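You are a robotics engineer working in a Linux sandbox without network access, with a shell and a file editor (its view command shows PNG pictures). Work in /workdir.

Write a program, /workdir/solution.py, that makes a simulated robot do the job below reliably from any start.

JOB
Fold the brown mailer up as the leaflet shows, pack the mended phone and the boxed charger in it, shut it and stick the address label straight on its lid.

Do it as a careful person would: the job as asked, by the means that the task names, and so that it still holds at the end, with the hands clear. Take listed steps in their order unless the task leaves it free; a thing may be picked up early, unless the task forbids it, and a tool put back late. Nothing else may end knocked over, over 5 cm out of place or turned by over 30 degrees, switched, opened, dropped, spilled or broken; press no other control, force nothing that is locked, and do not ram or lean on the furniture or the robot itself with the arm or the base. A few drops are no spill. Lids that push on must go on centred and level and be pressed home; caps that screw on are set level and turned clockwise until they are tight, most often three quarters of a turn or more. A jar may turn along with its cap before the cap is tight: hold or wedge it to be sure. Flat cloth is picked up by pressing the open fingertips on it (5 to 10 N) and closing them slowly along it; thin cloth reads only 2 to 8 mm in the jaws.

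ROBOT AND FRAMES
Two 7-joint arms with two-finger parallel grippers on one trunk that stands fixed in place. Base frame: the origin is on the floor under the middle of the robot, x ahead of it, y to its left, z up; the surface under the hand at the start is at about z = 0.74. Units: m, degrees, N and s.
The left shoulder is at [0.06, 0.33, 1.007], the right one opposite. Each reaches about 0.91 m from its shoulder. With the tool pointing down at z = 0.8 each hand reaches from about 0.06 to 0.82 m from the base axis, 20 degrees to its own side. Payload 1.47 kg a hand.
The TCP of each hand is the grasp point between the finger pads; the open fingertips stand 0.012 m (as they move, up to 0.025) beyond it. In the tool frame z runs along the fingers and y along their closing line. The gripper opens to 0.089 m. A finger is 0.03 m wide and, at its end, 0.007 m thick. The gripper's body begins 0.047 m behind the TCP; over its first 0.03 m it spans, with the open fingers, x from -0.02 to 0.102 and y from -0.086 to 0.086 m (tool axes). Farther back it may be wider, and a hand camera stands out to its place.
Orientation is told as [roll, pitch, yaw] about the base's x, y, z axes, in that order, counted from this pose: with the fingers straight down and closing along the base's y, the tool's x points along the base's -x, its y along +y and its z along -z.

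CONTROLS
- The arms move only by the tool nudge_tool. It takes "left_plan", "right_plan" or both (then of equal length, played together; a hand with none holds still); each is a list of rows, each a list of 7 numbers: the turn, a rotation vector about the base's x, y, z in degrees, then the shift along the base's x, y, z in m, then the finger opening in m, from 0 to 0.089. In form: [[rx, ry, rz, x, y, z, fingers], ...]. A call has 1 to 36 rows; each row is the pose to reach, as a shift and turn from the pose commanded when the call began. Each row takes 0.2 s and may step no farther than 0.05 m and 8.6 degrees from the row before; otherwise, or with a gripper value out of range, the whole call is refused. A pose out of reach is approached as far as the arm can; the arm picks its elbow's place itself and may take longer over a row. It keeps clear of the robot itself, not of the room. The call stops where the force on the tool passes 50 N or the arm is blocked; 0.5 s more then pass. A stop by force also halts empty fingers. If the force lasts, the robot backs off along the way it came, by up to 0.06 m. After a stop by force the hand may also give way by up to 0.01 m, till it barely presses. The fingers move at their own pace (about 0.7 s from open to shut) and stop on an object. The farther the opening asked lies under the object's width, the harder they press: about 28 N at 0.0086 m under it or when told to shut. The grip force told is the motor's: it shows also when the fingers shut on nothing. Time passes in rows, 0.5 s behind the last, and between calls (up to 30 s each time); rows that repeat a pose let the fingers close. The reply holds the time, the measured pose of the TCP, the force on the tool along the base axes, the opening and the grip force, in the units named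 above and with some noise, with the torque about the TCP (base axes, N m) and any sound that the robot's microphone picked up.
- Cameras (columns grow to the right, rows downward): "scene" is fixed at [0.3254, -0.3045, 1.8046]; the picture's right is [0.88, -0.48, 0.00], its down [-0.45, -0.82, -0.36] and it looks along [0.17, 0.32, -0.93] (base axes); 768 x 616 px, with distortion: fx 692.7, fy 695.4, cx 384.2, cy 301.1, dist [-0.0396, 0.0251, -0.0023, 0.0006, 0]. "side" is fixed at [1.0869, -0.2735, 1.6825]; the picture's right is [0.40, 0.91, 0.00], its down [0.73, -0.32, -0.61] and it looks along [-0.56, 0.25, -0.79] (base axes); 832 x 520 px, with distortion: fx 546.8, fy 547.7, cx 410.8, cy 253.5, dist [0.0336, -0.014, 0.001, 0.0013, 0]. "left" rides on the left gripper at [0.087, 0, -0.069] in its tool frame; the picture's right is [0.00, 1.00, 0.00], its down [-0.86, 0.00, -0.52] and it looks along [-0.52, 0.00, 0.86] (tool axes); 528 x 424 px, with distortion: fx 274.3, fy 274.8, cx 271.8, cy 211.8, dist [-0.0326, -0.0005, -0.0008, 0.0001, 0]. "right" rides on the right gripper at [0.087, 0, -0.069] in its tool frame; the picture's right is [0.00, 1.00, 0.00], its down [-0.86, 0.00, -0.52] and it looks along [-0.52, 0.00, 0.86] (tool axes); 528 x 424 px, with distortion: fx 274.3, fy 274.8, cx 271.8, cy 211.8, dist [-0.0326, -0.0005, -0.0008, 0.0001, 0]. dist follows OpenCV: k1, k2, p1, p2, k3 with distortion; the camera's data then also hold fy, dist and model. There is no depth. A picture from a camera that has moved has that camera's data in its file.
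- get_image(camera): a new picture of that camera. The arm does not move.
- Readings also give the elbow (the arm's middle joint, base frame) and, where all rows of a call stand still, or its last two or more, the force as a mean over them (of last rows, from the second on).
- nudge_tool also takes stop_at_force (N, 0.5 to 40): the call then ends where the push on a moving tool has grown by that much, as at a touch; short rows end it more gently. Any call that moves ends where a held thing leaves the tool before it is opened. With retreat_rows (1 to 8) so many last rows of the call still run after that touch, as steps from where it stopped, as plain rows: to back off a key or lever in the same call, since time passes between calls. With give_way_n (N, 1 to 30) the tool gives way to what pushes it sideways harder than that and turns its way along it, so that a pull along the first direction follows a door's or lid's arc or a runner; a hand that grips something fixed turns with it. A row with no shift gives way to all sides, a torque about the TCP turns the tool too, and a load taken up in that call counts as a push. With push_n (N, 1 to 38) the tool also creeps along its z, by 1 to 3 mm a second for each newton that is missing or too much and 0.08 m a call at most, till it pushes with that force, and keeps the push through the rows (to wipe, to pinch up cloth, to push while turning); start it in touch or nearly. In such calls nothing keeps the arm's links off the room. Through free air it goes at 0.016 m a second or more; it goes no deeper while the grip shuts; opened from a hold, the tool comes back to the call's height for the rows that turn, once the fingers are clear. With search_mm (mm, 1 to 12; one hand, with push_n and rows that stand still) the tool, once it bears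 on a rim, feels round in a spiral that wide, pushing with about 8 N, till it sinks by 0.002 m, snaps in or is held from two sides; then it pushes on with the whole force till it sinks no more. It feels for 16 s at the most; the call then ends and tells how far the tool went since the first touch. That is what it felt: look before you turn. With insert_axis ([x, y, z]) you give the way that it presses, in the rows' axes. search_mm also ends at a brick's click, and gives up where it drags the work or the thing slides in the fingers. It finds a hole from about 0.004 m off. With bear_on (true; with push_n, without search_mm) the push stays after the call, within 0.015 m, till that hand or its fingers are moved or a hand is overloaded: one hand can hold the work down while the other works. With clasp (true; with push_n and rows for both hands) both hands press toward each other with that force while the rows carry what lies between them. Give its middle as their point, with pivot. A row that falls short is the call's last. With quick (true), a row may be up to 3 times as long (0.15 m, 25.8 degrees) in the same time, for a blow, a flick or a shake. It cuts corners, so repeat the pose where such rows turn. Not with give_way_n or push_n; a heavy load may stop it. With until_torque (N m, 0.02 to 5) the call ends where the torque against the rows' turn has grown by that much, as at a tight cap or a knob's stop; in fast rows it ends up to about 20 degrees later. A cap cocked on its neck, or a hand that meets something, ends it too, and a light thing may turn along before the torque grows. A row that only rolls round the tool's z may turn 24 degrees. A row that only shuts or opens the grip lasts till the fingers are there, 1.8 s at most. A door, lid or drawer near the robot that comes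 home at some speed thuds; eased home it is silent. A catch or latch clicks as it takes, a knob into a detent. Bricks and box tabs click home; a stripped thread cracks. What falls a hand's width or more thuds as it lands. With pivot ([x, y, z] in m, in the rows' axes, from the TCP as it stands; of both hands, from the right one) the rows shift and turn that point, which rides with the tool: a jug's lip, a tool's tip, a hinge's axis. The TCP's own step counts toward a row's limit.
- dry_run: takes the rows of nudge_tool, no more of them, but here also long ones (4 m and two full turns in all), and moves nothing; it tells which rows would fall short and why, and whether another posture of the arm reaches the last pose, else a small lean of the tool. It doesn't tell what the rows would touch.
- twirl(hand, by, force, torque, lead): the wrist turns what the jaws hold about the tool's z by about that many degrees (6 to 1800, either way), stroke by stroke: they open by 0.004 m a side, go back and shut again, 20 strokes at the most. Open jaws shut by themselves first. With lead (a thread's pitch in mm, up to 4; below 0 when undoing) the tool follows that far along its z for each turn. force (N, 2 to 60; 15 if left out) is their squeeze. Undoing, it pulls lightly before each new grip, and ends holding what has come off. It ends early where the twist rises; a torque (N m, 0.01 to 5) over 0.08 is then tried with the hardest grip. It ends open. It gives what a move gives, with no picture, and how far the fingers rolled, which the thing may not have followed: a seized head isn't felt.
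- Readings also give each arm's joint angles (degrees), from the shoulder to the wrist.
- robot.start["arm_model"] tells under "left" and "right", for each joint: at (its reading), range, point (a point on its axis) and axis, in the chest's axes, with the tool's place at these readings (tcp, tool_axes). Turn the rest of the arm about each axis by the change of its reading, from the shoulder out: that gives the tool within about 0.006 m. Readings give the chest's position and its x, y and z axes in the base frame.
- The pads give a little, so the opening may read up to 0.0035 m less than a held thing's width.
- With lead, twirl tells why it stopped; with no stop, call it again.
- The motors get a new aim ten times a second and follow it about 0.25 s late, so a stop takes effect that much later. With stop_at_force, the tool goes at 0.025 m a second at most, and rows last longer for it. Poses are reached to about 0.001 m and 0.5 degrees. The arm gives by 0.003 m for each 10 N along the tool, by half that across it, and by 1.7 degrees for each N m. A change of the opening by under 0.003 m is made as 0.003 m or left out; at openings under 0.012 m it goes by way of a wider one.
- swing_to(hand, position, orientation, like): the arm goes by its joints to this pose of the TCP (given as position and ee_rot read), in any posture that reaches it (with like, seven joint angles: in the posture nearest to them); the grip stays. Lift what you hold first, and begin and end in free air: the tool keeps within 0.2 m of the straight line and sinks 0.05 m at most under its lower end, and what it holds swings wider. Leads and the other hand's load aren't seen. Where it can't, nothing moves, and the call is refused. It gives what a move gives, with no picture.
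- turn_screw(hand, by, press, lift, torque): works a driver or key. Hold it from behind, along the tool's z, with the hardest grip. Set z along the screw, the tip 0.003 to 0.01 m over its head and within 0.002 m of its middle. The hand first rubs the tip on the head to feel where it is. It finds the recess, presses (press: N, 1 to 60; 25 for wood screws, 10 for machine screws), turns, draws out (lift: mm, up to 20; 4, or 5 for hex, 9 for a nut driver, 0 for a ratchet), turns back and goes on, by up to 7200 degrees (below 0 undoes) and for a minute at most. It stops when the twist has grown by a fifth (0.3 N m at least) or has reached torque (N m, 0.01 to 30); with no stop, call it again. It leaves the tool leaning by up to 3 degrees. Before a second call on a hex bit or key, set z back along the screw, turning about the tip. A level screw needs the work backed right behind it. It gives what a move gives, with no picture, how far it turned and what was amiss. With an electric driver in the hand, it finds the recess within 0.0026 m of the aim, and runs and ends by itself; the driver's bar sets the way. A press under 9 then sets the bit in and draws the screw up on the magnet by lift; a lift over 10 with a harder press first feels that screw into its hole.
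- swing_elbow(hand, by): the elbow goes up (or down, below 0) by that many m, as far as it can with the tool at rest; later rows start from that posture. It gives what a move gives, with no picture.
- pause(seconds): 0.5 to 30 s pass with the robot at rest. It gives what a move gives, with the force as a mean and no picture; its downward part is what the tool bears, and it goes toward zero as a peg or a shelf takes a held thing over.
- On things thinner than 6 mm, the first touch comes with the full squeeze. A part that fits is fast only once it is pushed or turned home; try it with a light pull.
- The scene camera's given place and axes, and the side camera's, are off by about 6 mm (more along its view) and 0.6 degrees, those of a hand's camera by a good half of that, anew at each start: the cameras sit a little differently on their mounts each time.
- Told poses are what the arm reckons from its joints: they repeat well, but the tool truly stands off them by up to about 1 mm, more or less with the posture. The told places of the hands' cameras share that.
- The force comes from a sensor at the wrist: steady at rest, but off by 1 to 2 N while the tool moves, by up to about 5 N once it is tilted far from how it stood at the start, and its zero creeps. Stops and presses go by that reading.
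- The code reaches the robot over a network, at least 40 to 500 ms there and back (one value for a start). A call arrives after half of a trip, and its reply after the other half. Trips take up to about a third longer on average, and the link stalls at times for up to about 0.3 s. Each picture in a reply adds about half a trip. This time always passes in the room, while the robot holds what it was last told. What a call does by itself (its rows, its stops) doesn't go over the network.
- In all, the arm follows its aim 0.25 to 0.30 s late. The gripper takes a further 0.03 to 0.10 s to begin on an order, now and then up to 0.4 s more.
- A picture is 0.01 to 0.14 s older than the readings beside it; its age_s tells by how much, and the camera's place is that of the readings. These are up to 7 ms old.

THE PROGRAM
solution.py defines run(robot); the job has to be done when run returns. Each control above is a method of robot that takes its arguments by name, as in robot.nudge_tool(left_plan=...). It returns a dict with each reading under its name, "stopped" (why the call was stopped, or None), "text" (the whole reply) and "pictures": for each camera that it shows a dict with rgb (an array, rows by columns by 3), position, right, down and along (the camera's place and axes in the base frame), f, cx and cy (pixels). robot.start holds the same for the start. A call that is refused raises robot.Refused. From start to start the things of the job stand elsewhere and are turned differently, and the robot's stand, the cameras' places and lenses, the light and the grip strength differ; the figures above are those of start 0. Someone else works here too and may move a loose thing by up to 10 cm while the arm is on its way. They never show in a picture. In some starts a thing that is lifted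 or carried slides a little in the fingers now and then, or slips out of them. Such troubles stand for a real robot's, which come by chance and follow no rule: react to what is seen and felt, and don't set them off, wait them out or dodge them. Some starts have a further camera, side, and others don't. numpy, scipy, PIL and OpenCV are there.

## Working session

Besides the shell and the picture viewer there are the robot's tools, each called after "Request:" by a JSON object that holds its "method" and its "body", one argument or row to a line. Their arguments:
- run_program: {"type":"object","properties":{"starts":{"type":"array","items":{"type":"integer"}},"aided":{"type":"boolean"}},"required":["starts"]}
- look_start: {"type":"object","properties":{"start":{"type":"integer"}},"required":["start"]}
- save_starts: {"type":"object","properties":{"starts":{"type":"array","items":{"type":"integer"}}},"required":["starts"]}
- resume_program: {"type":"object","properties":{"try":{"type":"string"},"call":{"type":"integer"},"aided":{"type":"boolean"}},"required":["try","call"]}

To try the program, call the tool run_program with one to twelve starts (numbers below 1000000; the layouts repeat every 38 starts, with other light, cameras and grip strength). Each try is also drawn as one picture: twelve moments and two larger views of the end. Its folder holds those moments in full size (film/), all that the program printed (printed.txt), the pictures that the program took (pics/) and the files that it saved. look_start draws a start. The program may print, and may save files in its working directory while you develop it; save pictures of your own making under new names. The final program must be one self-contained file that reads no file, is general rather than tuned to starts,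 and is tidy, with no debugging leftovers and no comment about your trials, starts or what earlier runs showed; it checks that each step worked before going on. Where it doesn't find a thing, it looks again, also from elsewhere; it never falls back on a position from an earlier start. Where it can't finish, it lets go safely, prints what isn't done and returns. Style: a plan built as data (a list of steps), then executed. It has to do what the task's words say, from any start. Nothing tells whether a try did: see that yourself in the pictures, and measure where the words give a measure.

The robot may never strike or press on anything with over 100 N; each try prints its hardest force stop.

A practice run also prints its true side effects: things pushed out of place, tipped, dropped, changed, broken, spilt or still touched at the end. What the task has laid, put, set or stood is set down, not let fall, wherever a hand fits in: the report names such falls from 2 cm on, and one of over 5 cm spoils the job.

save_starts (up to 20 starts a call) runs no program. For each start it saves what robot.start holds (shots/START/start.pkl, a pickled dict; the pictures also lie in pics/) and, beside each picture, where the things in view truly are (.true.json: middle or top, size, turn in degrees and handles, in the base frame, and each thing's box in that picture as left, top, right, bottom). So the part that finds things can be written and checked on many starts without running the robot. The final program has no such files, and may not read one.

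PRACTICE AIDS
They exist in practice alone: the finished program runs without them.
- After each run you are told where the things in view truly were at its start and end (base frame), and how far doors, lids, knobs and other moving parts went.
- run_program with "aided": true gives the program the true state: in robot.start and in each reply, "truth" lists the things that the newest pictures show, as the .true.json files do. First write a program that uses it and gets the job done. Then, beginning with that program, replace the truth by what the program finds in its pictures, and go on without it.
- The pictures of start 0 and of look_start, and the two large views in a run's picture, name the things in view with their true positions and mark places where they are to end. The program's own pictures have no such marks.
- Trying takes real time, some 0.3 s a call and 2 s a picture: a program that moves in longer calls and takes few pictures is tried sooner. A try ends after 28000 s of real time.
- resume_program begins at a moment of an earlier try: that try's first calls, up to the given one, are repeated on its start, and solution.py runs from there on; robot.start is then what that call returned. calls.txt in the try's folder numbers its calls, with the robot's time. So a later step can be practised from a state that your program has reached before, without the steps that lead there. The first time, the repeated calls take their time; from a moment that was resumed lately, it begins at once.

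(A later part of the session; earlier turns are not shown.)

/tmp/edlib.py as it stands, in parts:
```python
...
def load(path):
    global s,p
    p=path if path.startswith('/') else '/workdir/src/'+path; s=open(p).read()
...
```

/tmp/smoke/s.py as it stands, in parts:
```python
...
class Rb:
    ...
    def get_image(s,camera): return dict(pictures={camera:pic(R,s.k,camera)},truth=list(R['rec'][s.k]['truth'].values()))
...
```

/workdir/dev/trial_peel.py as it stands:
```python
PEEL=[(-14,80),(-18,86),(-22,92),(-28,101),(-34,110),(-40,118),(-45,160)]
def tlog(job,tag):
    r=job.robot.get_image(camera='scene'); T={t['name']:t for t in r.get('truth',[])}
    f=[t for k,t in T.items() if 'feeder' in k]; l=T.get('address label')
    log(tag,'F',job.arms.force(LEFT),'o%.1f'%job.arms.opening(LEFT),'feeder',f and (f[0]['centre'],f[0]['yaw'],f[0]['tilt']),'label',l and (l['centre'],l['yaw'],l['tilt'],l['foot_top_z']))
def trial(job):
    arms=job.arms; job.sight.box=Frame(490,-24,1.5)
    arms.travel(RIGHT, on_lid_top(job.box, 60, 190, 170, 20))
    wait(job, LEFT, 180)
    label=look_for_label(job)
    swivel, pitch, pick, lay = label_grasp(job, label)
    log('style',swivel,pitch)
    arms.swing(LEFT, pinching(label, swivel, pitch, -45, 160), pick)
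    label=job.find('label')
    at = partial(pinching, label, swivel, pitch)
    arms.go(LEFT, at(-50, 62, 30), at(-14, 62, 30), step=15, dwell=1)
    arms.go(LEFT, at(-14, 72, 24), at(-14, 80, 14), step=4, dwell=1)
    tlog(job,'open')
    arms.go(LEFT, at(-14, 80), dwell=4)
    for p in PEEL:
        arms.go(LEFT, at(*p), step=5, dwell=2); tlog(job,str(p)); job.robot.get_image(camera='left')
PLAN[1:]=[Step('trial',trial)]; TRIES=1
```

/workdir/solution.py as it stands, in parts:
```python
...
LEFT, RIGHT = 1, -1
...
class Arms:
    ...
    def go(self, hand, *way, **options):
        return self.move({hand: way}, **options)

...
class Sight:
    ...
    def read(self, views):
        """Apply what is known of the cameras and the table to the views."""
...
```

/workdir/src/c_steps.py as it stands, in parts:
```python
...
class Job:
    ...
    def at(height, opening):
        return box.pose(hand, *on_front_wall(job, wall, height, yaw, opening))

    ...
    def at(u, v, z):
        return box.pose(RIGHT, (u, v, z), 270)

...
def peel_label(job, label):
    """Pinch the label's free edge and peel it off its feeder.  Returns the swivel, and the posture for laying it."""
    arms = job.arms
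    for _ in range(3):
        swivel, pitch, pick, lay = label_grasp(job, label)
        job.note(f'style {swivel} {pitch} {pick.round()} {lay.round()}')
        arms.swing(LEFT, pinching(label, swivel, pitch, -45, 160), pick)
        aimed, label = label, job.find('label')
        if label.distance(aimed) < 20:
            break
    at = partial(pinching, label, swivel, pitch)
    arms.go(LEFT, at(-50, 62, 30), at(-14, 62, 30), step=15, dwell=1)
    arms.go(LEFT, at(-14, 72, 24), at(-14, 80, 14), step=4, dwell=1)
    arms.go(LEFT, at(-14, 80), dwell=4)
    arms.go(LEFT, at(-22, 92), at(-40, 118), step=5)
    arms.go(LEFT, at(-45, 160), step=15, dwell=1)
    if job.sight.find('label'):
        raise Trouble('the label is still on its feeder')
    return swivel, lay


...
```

```bash
cd /workdir; for s in 139 138 177 105; do echo == $s; grep -E '^(open|\(|style|real)' runs/096_start$s/log.txt | cut -c1-200; done; python3 - <<'EOF'
import pickle,glob,numpy as np
for d in sorted(glob.glob('runs/09[345]_start*')):
    R=pickle.load(open(d+'/rec.pkl','rb'))['rec']; last=None; out=[]
    for k,r in enumerate(R):
        t=r['truth'].get('label feeder')
        if t:
            c=(t['centre'][0],t['centre'][1],t['yaw'])
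            if c!=last: out.append((k,r['where'][-22:],c)); last=c
    print(d[-9:],out)
EOF
```

```text
== 139
style 10 40
open F [0.  0.8 0.5] o14.4 feeder ([0.543, 0.376, 0.777], -65.0, 0) label ([0.487, 0.351, 0.821], -65.0, 15, [0.815, 0.828])
(-14, 80) F [0.6 1.1 0.8] o0.3 feeder ([0.543, 0.376, 0.777], -65.0, 0) label ([0.487, 0.35, 0.822], -65.0, 11, [0.815, 0.83])
(-18, 86) F [0.1 0.6 0.4] o0.3 feeder ([0.543, 0.376, 0.777], -65.0, 0) label ([0.484, 0.348, 0.825], -64.0, 19, [0.815, 0.836])
(-22, 92) F [0.3 0.9 0.1] o0.3 feeder ([0.543, 0.376, 0.777], -65.0, 0) label ([0.479, 0.346, 0.83], -64.0, 21, [0.818, 0.841])
(-28, 101) F [0.3 0.9 0.1] o0.3 feeder ([0.543, 0.376, 0.777], -65.0, 0) label ([0.474, 0.344, 0.839], -64.0, 23, [0.827, 0.851])
(-34, 110) F [0.1 1.  0.4] o0.3 feeder ([0.543, 0.376, 0.777], -65.0, 0) label ([0.469, 0.34, 0.848], -64.0, 23, [0.835, 0.86])
(-40, 118) F [0.3 0.8 0.4] o0.3 feeder ([0.543, 0.376, 0.777], -65.0, 0) label ([0.463, 0.338, 0.856], -64.0, 23, [0.844, 0.868])
(-45, 160) F [0.3 0.6 0.5] o0.3 feeder ([0.543, 0.376, 0.777], -65.0, 0) label ([0.458, 0.336, 0.897], -63.0, 24, [0.885, 0.91])
real 200.88341546058655
== 138
style 10 40
open F [-0.2  0.1 -0.4] o14.0 feeder ([0.594, 0.417, 0.777], -77.0, 0) label ([0.536, 0.403, 0.82], -77.0, 0, [0.815, 0.825])
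(-14, 80) F [-0.3  0.   0. ] o0.4 feeder ([0.594, 0.417, 0.777], -77.0, 0) label ([0.536, 0.402, 0.816], -77.0, 14, [0.809, 0.824])
(-18, 86) F [ 0.   0.1 -0.4] o0.4 feeder ([0.594, 0.417, 0.777], -77.0, 0) label ([0.533, 0.401, 0.822], -78.0, 11, [0.815, 0.83])
(-22, 92) F [-0.2  0.  -0.2] o0.4 feeder ([0.594, 0.417, 0.777], -77.0, 0) label ([0.527, 0.4, 0.825], -78.0, 20, [0.815, 0.836])
(-28, 101) F [-0.1  0.  -0.2] o0.4 feeder ([0.594, 0.417, 0.777], -77.0, 0) label ([0.521, 0.399, 0.833], -78.0, 22, [0.82, 0.845])
(-34, 110) F [-0.2  0.  -0.3] o0.4 feeder ([0.594, 0.417, 0.777], -77.0, 0) label ([0.515, 0.397, 0.841], -78.0, 23, [0.829, 0.853])
(-40, 118) F [-0.1  0.1 -0.2] o0.4 feeder ([0.594, 0.417, 0.777], -77.0, 0) label ([0.509, 0.396, 0.849], -78.0, 24, [0.836, 0.861])
(-45, 160) F [-0.1  0.1 -0.4] o0.4 feeder ([0.594, 0.417, 0.777], -77.0, 0) label ([0.504, 0.395, 0.891], -78.0, 24, [0.878, 0.904])
real 253.46096324920654
== 177
style 10 40
open F [-0.3 -0.4 -0.9] o13.5 feeder ([0.543, 0.376, 0.777], -65.0, 0) label ([0.49, 0.351, 0.82], -65.0, 0, [0.815, 0.825])
(-14, 80) F [-0.7 -0.1 -0.7] o0.5 feeder ([0.543, 0.376, 0.777], -65.0, 0) label ([0.49, 0.351, 0.817], -65.0, 11, [0.81, 0.824])
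(-18, 86) F [-0.6 -0.3 -0.8] o0.5 feeder ([0.543, 0.376, 0.777], -65.0, 0) label ([0.485, 0.349, 0.822], -66.0, 9, [0.815, 0.83])
(-22, 92) F [-0.7 -0.2 -0.7] o0.5 feeder ([0.543, 0.376, 0.777], -65.0, 0) label ([0.482, 0.347, 0.825], -66.0, 13, [0.815, 0.835])
(-28, 101) F [-0.4 -0.1 -0.9] o0.5 feeder ([0.543, 0.376, 0.777], -65.0, 0) label ([0.476, 0.345, 0.835], -66.0, 13, [0.824, 0.845])
(-34, 110) F [-0.4  0.1 -1.3] o0.5 feeder ([0.543, 0.376, 0.777], -65.0, 0) label ([0.47, 0.342, 0.843], -66.0, 13, [0.833, 0.854])
(-40, 118) F [-0.3 -0.3 -0.9] o0.5 feeder ([0.543, 0.376, 0.777], -65.0, 0) label ([0.465, 0.34, 0.851], -67.0, 13, [0.841, 0.862])
(-45, 160) F [-0.5 -0.3 -1.2] o0.5 feeder ([0.543, 0.376, 0.777], -65.0, 0) label ([0.46, 0.338, 0.893], -66.0, 14, [0.883, 0.904])
real 203.75357031822205
== 105
style -10 40
open F [ 1.6 -0.3 -0.9] o14.1 feeder ([0.57, 0.371, 0.777], -94.0, 0) label ([0.51, 0.375, 0.82], -94.0, 0, [0.815, 0.825])
(-14, 80) F [ 1.5 -0.3 -0.3] o0.4 feeder ([0.57, 0.371, 0.777], -94.0, 0) label ([0.51, 0.374, 0.816], -93.0, 20, [0.807, 0.826])
(-18, 86) F [ 1.8 -0.4 -0.9] o0.4 feeder ([0.57, 0.371, 0.777], -94.0, 0) label ([0.507, 0.375, 0.823], -93.0, 10, [0.815, 0.831])
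(-22, 92) F [ 1.8 -0.4 -0.9] o0.4 feeder ([0.57, 0.371, 0.777], -94.0, 0) label ([0.502, 0.376, 0.826], -93.0, 22, [0.815, 0.837])
(-28, 101) F [ 1.6 -0.2 -0.9] o0.4 feeder ([0.57, 0.371, 0.777], -94.0, 0) label ([0.496, 0.376, 0.831], -94.0, 31, [0.817, 0.845])
(-34, 110) F [ 1.6 -0.4 -0.7] o0.4 feeder ([0.57, 0.371, 0.777], -94.0, 0) label ([0.489, 0.377, 0.838], -94.0, 37, [0.823, 0.853])
(-40, 118) F [ 1.7 -0.1 -0.9] o0.4 feeder ([0.57, 0.371, 0.777], -94.0, 0) label ([0.483, 0.377, 0.846], -94.0, 41, [0.83, 0.862])
(-45, 160) F [ 1.6 -0.4 -1. ] o0.4 feeder ([0.57, 0.371, 0.777], -94.0, 0) label ([0.478, 0.377, 0.888], -94.0, 41, [0.872, 0.904])
real 203.3427369594574
_start105 [(0, 'survey', (0.57, 0.371, -94.0))]
3_start76 [(0, 'survey', (0.562, 0.324, -97.0))]
3_start93 [(1, 'survey', (0.728, 0.376, -103.0))]
3_start97 [(0, 'survey', (0.533, 0.314, -126.0))]
_start121 [(0, 'survey', (0.564, 0.229, -85.0))]
_start125 [(0, 'survey', (0.631, 0.344, -56.0))]
_start132 [(1, 'survey', (0.589, 0.425, -107.0))]
_start136 [(0, 'survey', (0.559, 0.276, -83.0))]
_start133 [(0, 'survey', (0.626, 0.315, -102.0))]
_start138 [(0, 'survey', (0.594, 0.417, -77.0)), (59, 'lay_label/peel_label', (0.594, 0.417, -76.0))]
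_start139 [(0, 'survey', (0.543, 0.376, -65.0)), (64, 'lay_label/peel_label', (0.493, 0.356, -63.0))]
_start142 [(0, 'survey', (0.574, 0.388, -84.0))]
```

```bash
cd /workdir; python3 - <<'EOF'
p='src/c_steps.py'; s=open(p).read()
a="    arms.go(LEFT, at(-22, 92), at(-40, 118), step=5)\n"
assert a in s
s=s.replace(a,"    arms.go(LEFT, at(-18, 88), at(-14, 125), step=5)\n")
open(p,'w').write(s)
p='dev/trial_peel.py'; s=open(p).read()
i=s.index("    for p in PEEL:"); j=s.index("PLAN[1:]")
s=s[:i]+"""    tlog(job,'(shut')
    arms.go(LEFT, at(-18, 88), at(-14, 125), step=5); tlog(job,'(up')
    arms.go(LEFT, at(-45, 160), step=15, dwell=1); tlog(job,'(end'); job.robot.get_image(camera='left')
"""+s[j:]
open(p,'w').write(s)
EOF
src/mk h_log.py; cat dev/trial_peel.py >> solution.py
```

```text
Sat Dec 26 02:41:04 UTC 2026
```

Request:
{"method": "run_program", "body": {
  "starts": [139,148,186,155],
  "aided": true
}}

```text
start 139: the program ran to its end; ended at 57 s after 38 calls; force stops 0; side effects: post label is still touched; picture: runs/097_start139/film.png
truly, at the start (base frame, m): brown mailer middle [0.415, 0.089, 0.741], turned -94.0 degrees; mended phone middle [0.417, -0.373, 0.754], turned 134.0 degrees; brown mailer inside top [0.419, 0.089, 0.743], turned -94.0 degrees; boxed charger middle [0.501, -0.291, 0.756], turned 134.0 degrees; address label middle [0.488, 0.351, 0.815], turned -65.0 degrees; brown mailer left outer wall middle [0.423, 0.213, 0.741], turned to -0.0 degrees (shut 90.0, open 0.0); brown mailer left back ear middle [0.502, 0.196, 0.741], turned to 0.0 degrees (shut 90.0, open 0.0); brown mailer back wall middle [0.497, 0.084, 0.741], turned to -0.0 degrees (shut 90.0, open 0.0); brown mailer left wall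 top middle [0.425, 0.247, 0.741], turned to -0.0 degrees (shut 90.0, open 0.0); brown mailer left front ear middle [0.342, 0.206, 0.741], turned to -0.0 degrees (shut 90.0, open 0.0); brown mailer front wall middle [0.334, 0.094, 0.741], turned to 0.0 degrees (shut 90.0, open 0.0); brown mailer left inner wall middle [0.427, 0.28, 0.741], turned to -0.0 degrees (shut 90.0, open 0.0); brown mailer left lid wing middle [0.584, 0.183, 0.741], turned to 0.0 degrees (shut 90.0, open 0.0); brown mailer lid middle [0.577, 0.079, 0.741], turned to -0.0 degrees (shut 90.0, open 0.0); brown mailer right back ear middle [0.489, -0.028, 0.741], turned to 0.0 degrees (shut 90.0, open 0.0); brown mailer right outer wall middle [0.407, -0.035, 0.741], turned to -0.0 degrees (shut 90.0, open 0.0)
truly, at the end (base frame, m): brown mailer middle [0.415, 0.089, 0.741], turned -94.0 degrees; mended phone middle [0.417, -0.373, 0.754], turned 134.0 degrees; brown mailer inside top [0.419, 0.089, 0.743], turned -94.0 degrees; boxed charger middle [0.501, -0.291, 0.756], turned 134.0 degrees; address label middle [0.457, 0.334, 0.888], turned -71.0 degrees; brown mailer left inner wall middle [0.427, 0.28, 0.741], turned to -0.0 degrees (shut 90.0, open 0.0); label feeder middle [0.543, 0.376, 0.777], turned -65.0 degrees; brown mailer left wall top middle [0.425, 0.247, 0.741], turned to -0.0 degrees (shut 90.0, open 0.0); brown mailer left outer wall middle [0.423, 0.213, 0.741], turned to -0.0 degrees (shut 90.0, open 0.0); brown mailer left front ear middle [0.342, 0.206, 0.741], turned to -0.0 degrees (shut 90.0, open 0.0); brown mailer left back ear middle [0.502, 0.196, 0.741], turned to 0.0 degrees (shut 90.0, open 0.0); yellow job board middle [0.457, -0.334, 0.743], turned 134.0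 degrees; brown mailer right lid wing middle [0.571, -0.025, 0.741], turned to 0.0 degrees (shut 90.0, open 0.0); brown mailer right inner wall middle [0.403, -0.101, 0.741], turned to -0.0 degrees (shut 90.0, open 0.0); brown mailer right back ear middle [0.489, -0.028, 0.741], turned to 0.0 degrees (shut 90.0, open 0.0); brown mailer right wall top middle [0.405, -0.069, 0.741], turned to -0.0 degrees (shut 90.0, open 0.0)
truly, parts that move: brown mailer left outer wall turns from 90 (shut) to 0 (open) degrees: -0 at the start, -0 to -0 on the way, -0 at the end; brown mailer left back ear turns from 90 (shut) to 0 (open) degrees: 0 at the start, 0 to 0 on the way, 0 at the end; brown mailer back wall turns from 90 (shut) to 0 (open) degrees: -0 at the start, -0 to -0 on the way, -0 at the end; brown mailer left wall top turns from 90 (shut) to 0 (open) degrees: -0 at the start, -0 to -0 on the way, -0 at the end; brown mailer left front ear turns from 90 (shut) to 0 (open) degrees: -0 at the start, -0 to -0 on the way, -0 at the end; brown mailer front wall turns from 90 (shut) to 0 (open) degrees: 0 at the start, 0 to 0 on the way, 0 at the end; brown mailer left inner wall turns from 90 (shut) to 0 (open) degrees: -0 at the start, -0 to -0 on the way, -0 at the end; brown mailer left lid wing turns from 90 (shut) to 0 (open) degrees: 0 at the start, 0 to 0 on the way, 0 at the end
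find the things: done
trial: done

start 148: the program ran to its end; ended at 62 s after 38 calls; force stops 0; side effects: post label is still touched; picture: runs/097_start148/film.png
truly, at the start (base frame, m): brown mailer middle [0.473, -0.09, 0.741], turned -114.0 degrees; mended phone middle [0.372, -0.377, 0.754], turned -12.0 degrees; brown mailer inside top [0.477, -0.092, 0.743], turned -114.0 degrees; boxed charger middle [0.347, -0.491, 0.756], turned -12.0 degrees; address label middle [0.38, 0.245, 0.815], turned -71.0 degrees; yellow job board middle [0.36, -0.431, 0.743], turned -12.0 degrees; brown mailer left front ear middle [0.444, 0.045, 0.741], turned to -0.0 degrees (shut 90.0, open 0.0); brown mailer left outer wall middle [0.523, 0.024, 0.741], turned to -0.0 degrees (shut 90.0, open 0.0); brown mailer front wall middle [0.398, -0.057, 0.741], turned to 0.0 degrees (shut 90.0, open 0.0); brown mailer left wall top middle [0.536, 0.055, 0.741], turned to -0.0 degrees (shut 90.0, open 0.0); brown mailer left inner wall middle [0.549, 0.085, 0.741], turned to -0.0 degrees (shut 90.0, open 0.0); brown mailer left back ear middle [0.592, -0.019, 0.741], turned to 0.0 degrees (shut 90.0, open 0.0); brown mailer back wall middle [0.548, -0.123, 0.741], turned to -0.0 degrees (shut 90.0, open 0.0); brown mailer right inner wall middle [0.397, -0.265, 0.741], turned to -0.0 degrees (shut 90.0, open 0.0); brown mailer right lid wing middle [0.58, -0.251, 0.741], turned to 0.0 degrees (shut 90.0, open 0.0); brown mailer right back ear middle [0.502, -0.225, 0.741], turned to 0.0 degrees (shut 90.0, open 0.0)
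truly, at the end (base frame, m): brown mailer middle [0.473, -0.09, 0.741], turned -114.0 degrees; mended phone middle [0.372, -0.377, 0.754], turned -12.0 degrees; brown mailer inside top [0.477, -0.092, 0.743], turned -114.0 degrees; boxed charger middle [0.347, -0.491, 0.756], turned -12.0 degrees; address label middle [0.347, 0.234, 0.888], turned -72.0 degrees; label feeder middle [0.436, 0.264, 0.777], turned -71.0 degrees; brown mailer right lid wing middle [0.58, -0.251, 0.741], turned to 0.0 degrees (shut 90.0, open 0.0); brown mailer right back ear middle [0.502, -0.225, 0.741], turned to 0.0 degrees (shut 90.0, open 0.0); brown mailer lid middle [0.622, -0.155, 0.741], turned to -0.0 degrees (shut 90.0, open 0.0); brown mailer back wall middle [0.548, -0.123, 0.741], turned to -0.0 degrees (shut 90.0, open 0.0); brown mailer right outer wall middle [0.424, -0.204, 0.741], turned to -0.0 degrees (shut 90.0, open 0.0); brown mailer tuck flap middle [0.692, -0.186, 0.741], turned to -0.0 degrees (shut 90.0, open 0.0); brown mailer right wall top middle [0.41, -0.235, 0.741], turned to -0.0 degrees (shut 90.0, open 0.0); brown mailer right inner wall middle [0.397, -0.265, 0.741], turned to -0.0 degrees (shut 90.0, open 0.0); brown mailer left lid wing middle [0.664, -0.059, 0.741], turned to 0.0 degrees (shut 90.0, open 0.0); brown mailer left back ear middle [0.592, -0.019, 0.741], turned to 0.0 degrees (shut 90.0, open 0.0)
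truly, parts that move: brown mailer left front ear turns from 90 (shut) to 0 (open) degrees: -0 at the start, -0 to -0 on the way, -0 at the end; brown mailer left outer wall turns from 90 (shut) to 0 (open) degrees: -0 at the start, -0 to -0 on the way, -0 at the end; brown mailer front wall turns from 90 (shut) to 0 (open) degrees: 0 at the start, 0 to 0 on the way, 0 at the end; brown mailer left wall top turns from 90 (shut) to 0 (open) degrees: -0 at the start, -0 to -0 on the way, -0 at the end; brown mailer left inner wall turns from 90 (shut) to 0 (open) degrees: -0 at the start, -0 to -0 on the way, -0 at the end; brown mailer left back ear turns from 90 (shut) to 0 (open) degrees: 0 at the start, 0 to 0 on the way, 0 at the end; brown mailer back wall turns from 90 (shut) to 0 (open) degrees: -0 at the start, -0 to -0 on the way, -0 at the end; brown mailer right inner wall turns from 90 (shut) to 0 (open) degrees: -0 at the start, -0 to -0 on the way, -0 at the end
find the things: done
trial: done

start 186: the program ran to its end; ended at 60 s after 38 calls; force stops 0; side effects: post label is still touched; picture: runs/097_start186/film.png
truly, at the start (base frame, m): brown mailer middle [0.473, -0.09, 0.741], turned -114.0 degrees; mended phone middle [0.372, -0.377, 0.754], turned -12.0 degrees; brown mailer inside top [0.477, -0.092, 0.743], turned -114.0 degrees; boxed charger middle [0.347, -0.491, 0.756], turned -12.0 degrees; address label middle [0.38, 0.245, 0.815], turned -71.0 degrees; yellow job board middle [0.36, -0.431, 0.743], turned -12.0 degrees; brown mailer left front ear middle [0.444, 0.045, 0.741], turned to -0.0 degrees (shut 90.0, open 0.0); brown mailer left outer wall middle [0.523, 0.024, 0.741], turned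 to -0.0 degrees (shut 90.0, open 0.0); brown mailer front wall middle [0.398, -0.057, 0.741], turned to 0.0 degrees (shut 90.0, open 0.0); brown mailer left wall top middle [0.536, 0.055, 0.741], turned to -0.0 degrees (shut 90.0, open 0.0); brown mailer left inner wall middle [0.549, 0.085, 0.741], turned to -0.0 degrees (shut 90.0, open 0.0); brown mailer left back ear middle [0.592, -0.019, 0.741], turned to 0.0 degrees (shut 90.0, open 0.0); brown mailer back wall middle [0.548, -0.123, 0.741], turned to -0.0 degrees (shut 90.0, open 0.0); brown mailer right inner wall middle [0.397, -0.265, 0.741], turned to -0.0 degrees (shut 90.0, open 0.0); brown mailer right front ear middle [0.354, -0.161, 0.741], turned to -0.0 degrees (shut 90.0, open 0.0); brown mailer right outer wall middle [0.424, -0.204, 0.741], turned to -0.0 degrees (shut 90.0, open 0.0)
truly, at the end (base frame, m): brown mailer middle [0.473, -0.09, 0.741], turned -114.0 degrees; mended phone middle [0.372, -0.377, 0.754], turned -12.0 degrees; brown mailer inside top [0.477, -0.092, 0.743], turned -114.0 degrees; boxed charger middle [0.347, -0.491, 0.756], turned -12.0 degrees; address label middle [0.351, 0.236, 0.895], turned -70.0 degrees; label feeder middle [0.436, 0.264, 0.777], turned -71.0 degrees; brown mailer right lid wing middle [0.58, -0.251, 0.741], turned to 0.0 degrees (shut 90.0, open 0.0); brown mailer right back ear middle [0.502, -0.225, 0.741], turned to 0.0 degrees (shut 90.0, open 0.0); brown mailer lid middle [0.622, -0.155, 0.741], turned to -0.0 degrees (shut 90.0, open 0.0); brown mailer back wall middle [0.548, -0.123, 0.741], turned to -0.0 degrees (shut 90.0, open 0.0); brown mailer right outer wall middle [0.424, -0.204, 0.741], turned to -0.0 degrees (shut 90.0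, open 0.0); brown mailer tuck flap middle [0.692, -0.186, 0.741], turned to -0.0 degrees (shut 90.0, open 0.0); brown mailer right wall top middle [0.41, -0.235, 0.741], turned to -0.0 degrees (shut 90.0, open 0.0); brown mailer right inner wall middle [0.397, -0.265, 0.741], turned to -0.0 degrees (shut 90.0, open 0.0); brown mailer left lid wing middle [0.664, -0.059, 0.741], turned to 0.0 degrees (shut 90.0, open 0.0); brown mailer left back ear middle [0.592, -0.019, 0.741], turned to 0.0 degrees (shut 90.0, open 0.0)
truly, parts that move: brown mailer left front ear turns from 90 (shut) to 0 (open) degrees: -0 at the start, -0 to -0 on the way, -0 at the end; brown mailer left outer wall turns from 90 (shut) to 0 (open) degrees: -0 at the start, -0 to -0 on the way, -0 at the end; brown mailer front wall turns from 90 (shut) to 0 (open) degrees: 0 at the start, 0 to 0 on the way, 0 at the end; brown mailer left wall top turns from 90 (shut) to 0 (open) degrees: -0 at the start, -0 to -0 on the way, -0 at the end; brown mailer left inner wall turns from 90 (shut) to 0 (open) degrees: -0 at the start, -0 to -0 on the way, -0 at the end; brown mailer left back ear turns from 90 (shut) to 0 (open) degrees: 0 at the start, 0 to 0 on the way, 0 at the end; brown mailer back wall turns from 90 (shut) to 0 (open) degrees: -0 at the start, -0 to -0 on the way, -0 at the end; brown mailer right inner wall turns from 90 (shut) to 0 (open) degrees: -0 at the start, -0 to -0 on the way, -0 at the end
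find the things: done
trial: done

start 155: the program ran to its end; ended at 60 s after 38 calls; force stops 0; side effects: post label is still touched; picture: runs/097_start155/film.png
truly, at the start (base frame, m): brown mailer middle [0.496, -0.091, 0.741], turned -58.0 degrees; mended phone middle [0.647, -0.491, 0.754], turned -120.0 degrees; brown mailer inside top [0.499, -0.088, 0.743], turned -58.0 degrees; boxed charger middle [0.546, -0.432, 0.756], turned -120.0 degrees; address label middle [0.504, 0.202, 0.815], turned -60.0 degrees; brown mailer left back ear middle [0.505, 0.047, 0.741], turned to 0.0 degrees (shut 90.0, open 0.0); brown mailer left wall top middle [0.413, 0.044, 0.741], turned to -0.0 degrees (shut 90.0, open 0.0); brown mailer left outer wall middle [0.431, 0.015, 0.741], turned to -0.0 degrees (shut 90.0, open 0.0); brown mailer left inner wall middle [0.396, 0.072, 0.741], turned to -0.0 degrees (shut 90.0, open 0.0); brown mailer left lid wing middle [0.579, 0.084, 0.741], turned to 0.0 degrees (shut 90.0, open 0.0); brown mailer left front ear middle [0.368, -0.037, 0.741], turned to -0.0 degrees (shut 90.0, open 0.0); brown mailer back wall middle [0.566, -0.047, 0.741], turned to -0.0 degrees (shut 90.0, open 0.0); label feeder middle [0.556, 0.232, 0.777], turned -60.0 degrees; brown mailer lid middle [0.634, -0.005, 0.741], turned to -0.0 degrees (shut 90.0, open 0.0); brown mailer front wall middle [0.426, -0.134, 0.741], turned to 0.0 degrees (shut 90.0, open 0.0); yellow job board middle [0.6, -0.463, 0.743], turned -120.0 degrees
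truly, at the end (base frame, m): brown mailer middle [0.496, -0.091, 0.741], turned -58.0 degrees; mended phone middle [0.647, -0.491, 0.754], turned -120.0 degrees; brown mailer inside top [0.499, -0.088, 0.743], turned -58.0 degrees; boxed charger middle [0.546, -0.432, 0.756], turned -120.0 degrees; address label middle [0.477, 0.185, 0.89], turned -59.0 degrees; label feeder middle [0.556, 0.232, 0.777], turned -60.0 degrees; brown mailer right outer wall middle [0.561, -0.196, 0.741], turned to -0.0 degrees (shut 90.0, open 0.0); brown mailer right wall top middle [0.579, -0.225, 0.741], turned to -0.0 degrees (shut 90.0, open 0.0); brown mailer right inner wall middle [0.596, -0.253, 0.741], turned to -0.0 degrees (shut 90.0, open 0.0); brown mailer right front ear middle [0.487, -0.229, 0.741], turned to -0.0 degrees (shut 90.0, open 0.0); brown mailer left inner wall middle [0.396, 0.072, 0.741], turned to -0.0 degrees (shut 90.0, open 0.0); brown mailer right back ear middle [0.624, -0.144, 0.741], turned to 0.0 degrees (shut 90.0, open 0.0); brown mailer left wall top middle [0.413, 0.044, 0.741], turned to -0.0 degrees (shut 90.0, open 0.0); brown mailer left back ear middle [0.505, 0.047, 0.741], turned to 0.0 degrees (shut 90.0, open 0.0); brown mailer left outer wall middle [0.431, 0.015, 0.741], turned to -0.0 degrees (shut 90.0, open 0.0); brown mailer left lid wing middle [0.579, 0.084, 0.741], turned to 0.0 degrees (shut 90.0, open 0.0)
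truly, parts that move: brown mailer left back ear turns from 90 (shut) to 0 (open) degrees: 0 at the start, 0 to 0 on the way, 0 at the end; brown mailer left wall top turns from 90 (shut) to 0 (open) degrees: -0 at the start, -0 to -0 on the way, -0 at the end; brown mailer left outer wall turns from 90 (shut) to 0 (open) degrees: -0 at the start, -0 to -0 on the way, -0 at the end; brown mailer left inner wall turns from 90 (shut) to 0 (open) degrees: -0 at the start, -0 to -0 on the way, -0 at the end; brown mailer left lid wing turns from 90 (shut) to 0 (open) degrees: 0 at the start, 0 to 0 on the way, 0 at the end; brown mailer left front ear turns from 90 (shut) to 0 (open) degrees: -0 at the start, -0 to -0 on the way, -0 at the end; brown mailer back wall turns from 90 (shut) to 0 (open) degrees: -0 at the start, -0 to -0 on the way, -0 at the end; brown mailer lid turns from 90 (shut) to 0 (open) degrees: -0 at the start, -0 to -0 on the way, -0 at the end
find the things: done
trial: done
```

```bash
cd /workdir; for s in 139 148 186 155; do echo == $s; grep -E '^(open|\(|style|real|   AMISS)' runs/097_start$s/log.txt | cut -c1-200; done
```

```text
== 139
style 10 40
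open F [0.4 1.  0.6] o14.4 feeder ([0.543, 0.376, 0.777], -65.0, 0) label ([0.491, 0.351, 0.82], -66.0, 12, [0.815, 0.826])
(shut F [0.4 0.9 0.5] o0.3 feeder ([0.543, 0.376, 0.777], -65.0, 0) label ([0.49, 0.35, 0.82], -66.0, 1, [0.815, 0.826])
(up F [0.  1.  0.2] o0.3 feeder ([0.543, 0.376, 0.777], -65.0, 0) label ([0.485, 0.348, 0.854], -71.0, 42, [0.836, 0.871])
(end F [0.1 0.9 0.4] o0.3 feeder ([0.543, 0.376, 0.777], -65.0, 0) label ([0.457, 0.334, 0.888], -71.0, 42, [0.871, 0.906])
real 142.88959527015686
== 148
style 10 40
open F [-0.3 -0.5  1.1] o14.1 feeder ([0.436, 0.264, 0.777], -71.0, 0) label ([0.381, 0.245, 0.82], -71.0, 0, [0.815, 0.825])
(shut F [-0.4 -0.8  1.2] o0.4 feeder ([0.436, 0.264, 0.777], -71.0, 0) label ([0.381, 0.245, 0.816], -72.0, 13, [0.809, 0.824])
(up F [-0.5 -0.7  1. ] o0.4 feeder ([0.436, 0.264, 0.777], -71.0, 0) label ([0.378, 0.245, 0.854], -71.0, 35, [0.84, 0.869])
(end F [-0.4 -0.6  1.1] o0.4 feeder ([0.436, 0.264, 0.777], -71.0, 0) label ([0.347, 0.234, 0.888], -72.0, 39, [0.872, 0.903])
real 155.1317367553711
== 186
style 10 40
open F [ 0.  -0.4 -0.3] o14.3 feeder ([0.436, 0.264, 0.777], -71.0, 0) label ([0.381, 0.245, 0.82], -71.0, 0, [0.815, 0.825])
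(shut F [-0.3 -0.5  0.4] o0.4 feeder ([0.436, 0.264, 0.777], -71.0, 0) label ([0.381, 0.246, 0.819], -71.0, 5, [0.813, 0.825])
(up F [-0.2 -0.2 -0.6] o0.4 feeder ([0.436, 0.264, 0.777], -71.0, 0) label ([0.381, 0.245, 0.861], -70.0, 14, [0.852, 0.87])
(end F [-0.1 -0.6 -0.2] o0.4 feeder ([0.436, 0.264, 0.777], -71.0, 0) label ([0.351, 0.236, 0.896], -70.0, 15, [0.886, 0.905])
real 155.46596455574036
== 155
style 0 40
open F [-0.6  0.4  0.4] o13.6 feeder ([0.556, 0.232, 0.777], -60.0, 0) label ([0.505, 0.202, 0.82], -60.0, 0, [0.815, 0.825])
(shut F [-0.4  0.1  0.6] o0.4 feeder ([0.556, 0.232, 0.777], -60.0, 0) label ([0.505, 0.202, 0.816], -60.0, 14, [0.809, 0.824])
(up F [-0.6  0.3  0.5] o0.4 feeder ([0.556, 0.232, 0.777], -60.0, 0) label ([0.505, 0.201, 0.859], -59.0, 14, [0.849, 0.869])
(end F [-0.3  0.2  0.6] o0.4 feeder ([0.556, 0.232, 0.777], -60.0, 0) label ([0.477, 0.185, 0.89], -59.0, 28, [0.877, 0.904])
real 153.69248580932617
```

```bash
cd /workdir; python3 - <<'EOF'
p='src/c_steps.py'; s=open(p).read()
a="    arms.go(LEFT, at(-22, 92), at(-40, 118), step=5)\n"
b="    arms.go(LEFT, at(-18, 88), at(-14, 125), step=5)\n"
assert b in s
open(p,'w').write(s.replace(b,a))
EOF
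src/mk h_log.py
```

```text
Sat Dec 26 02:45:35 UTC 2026
```

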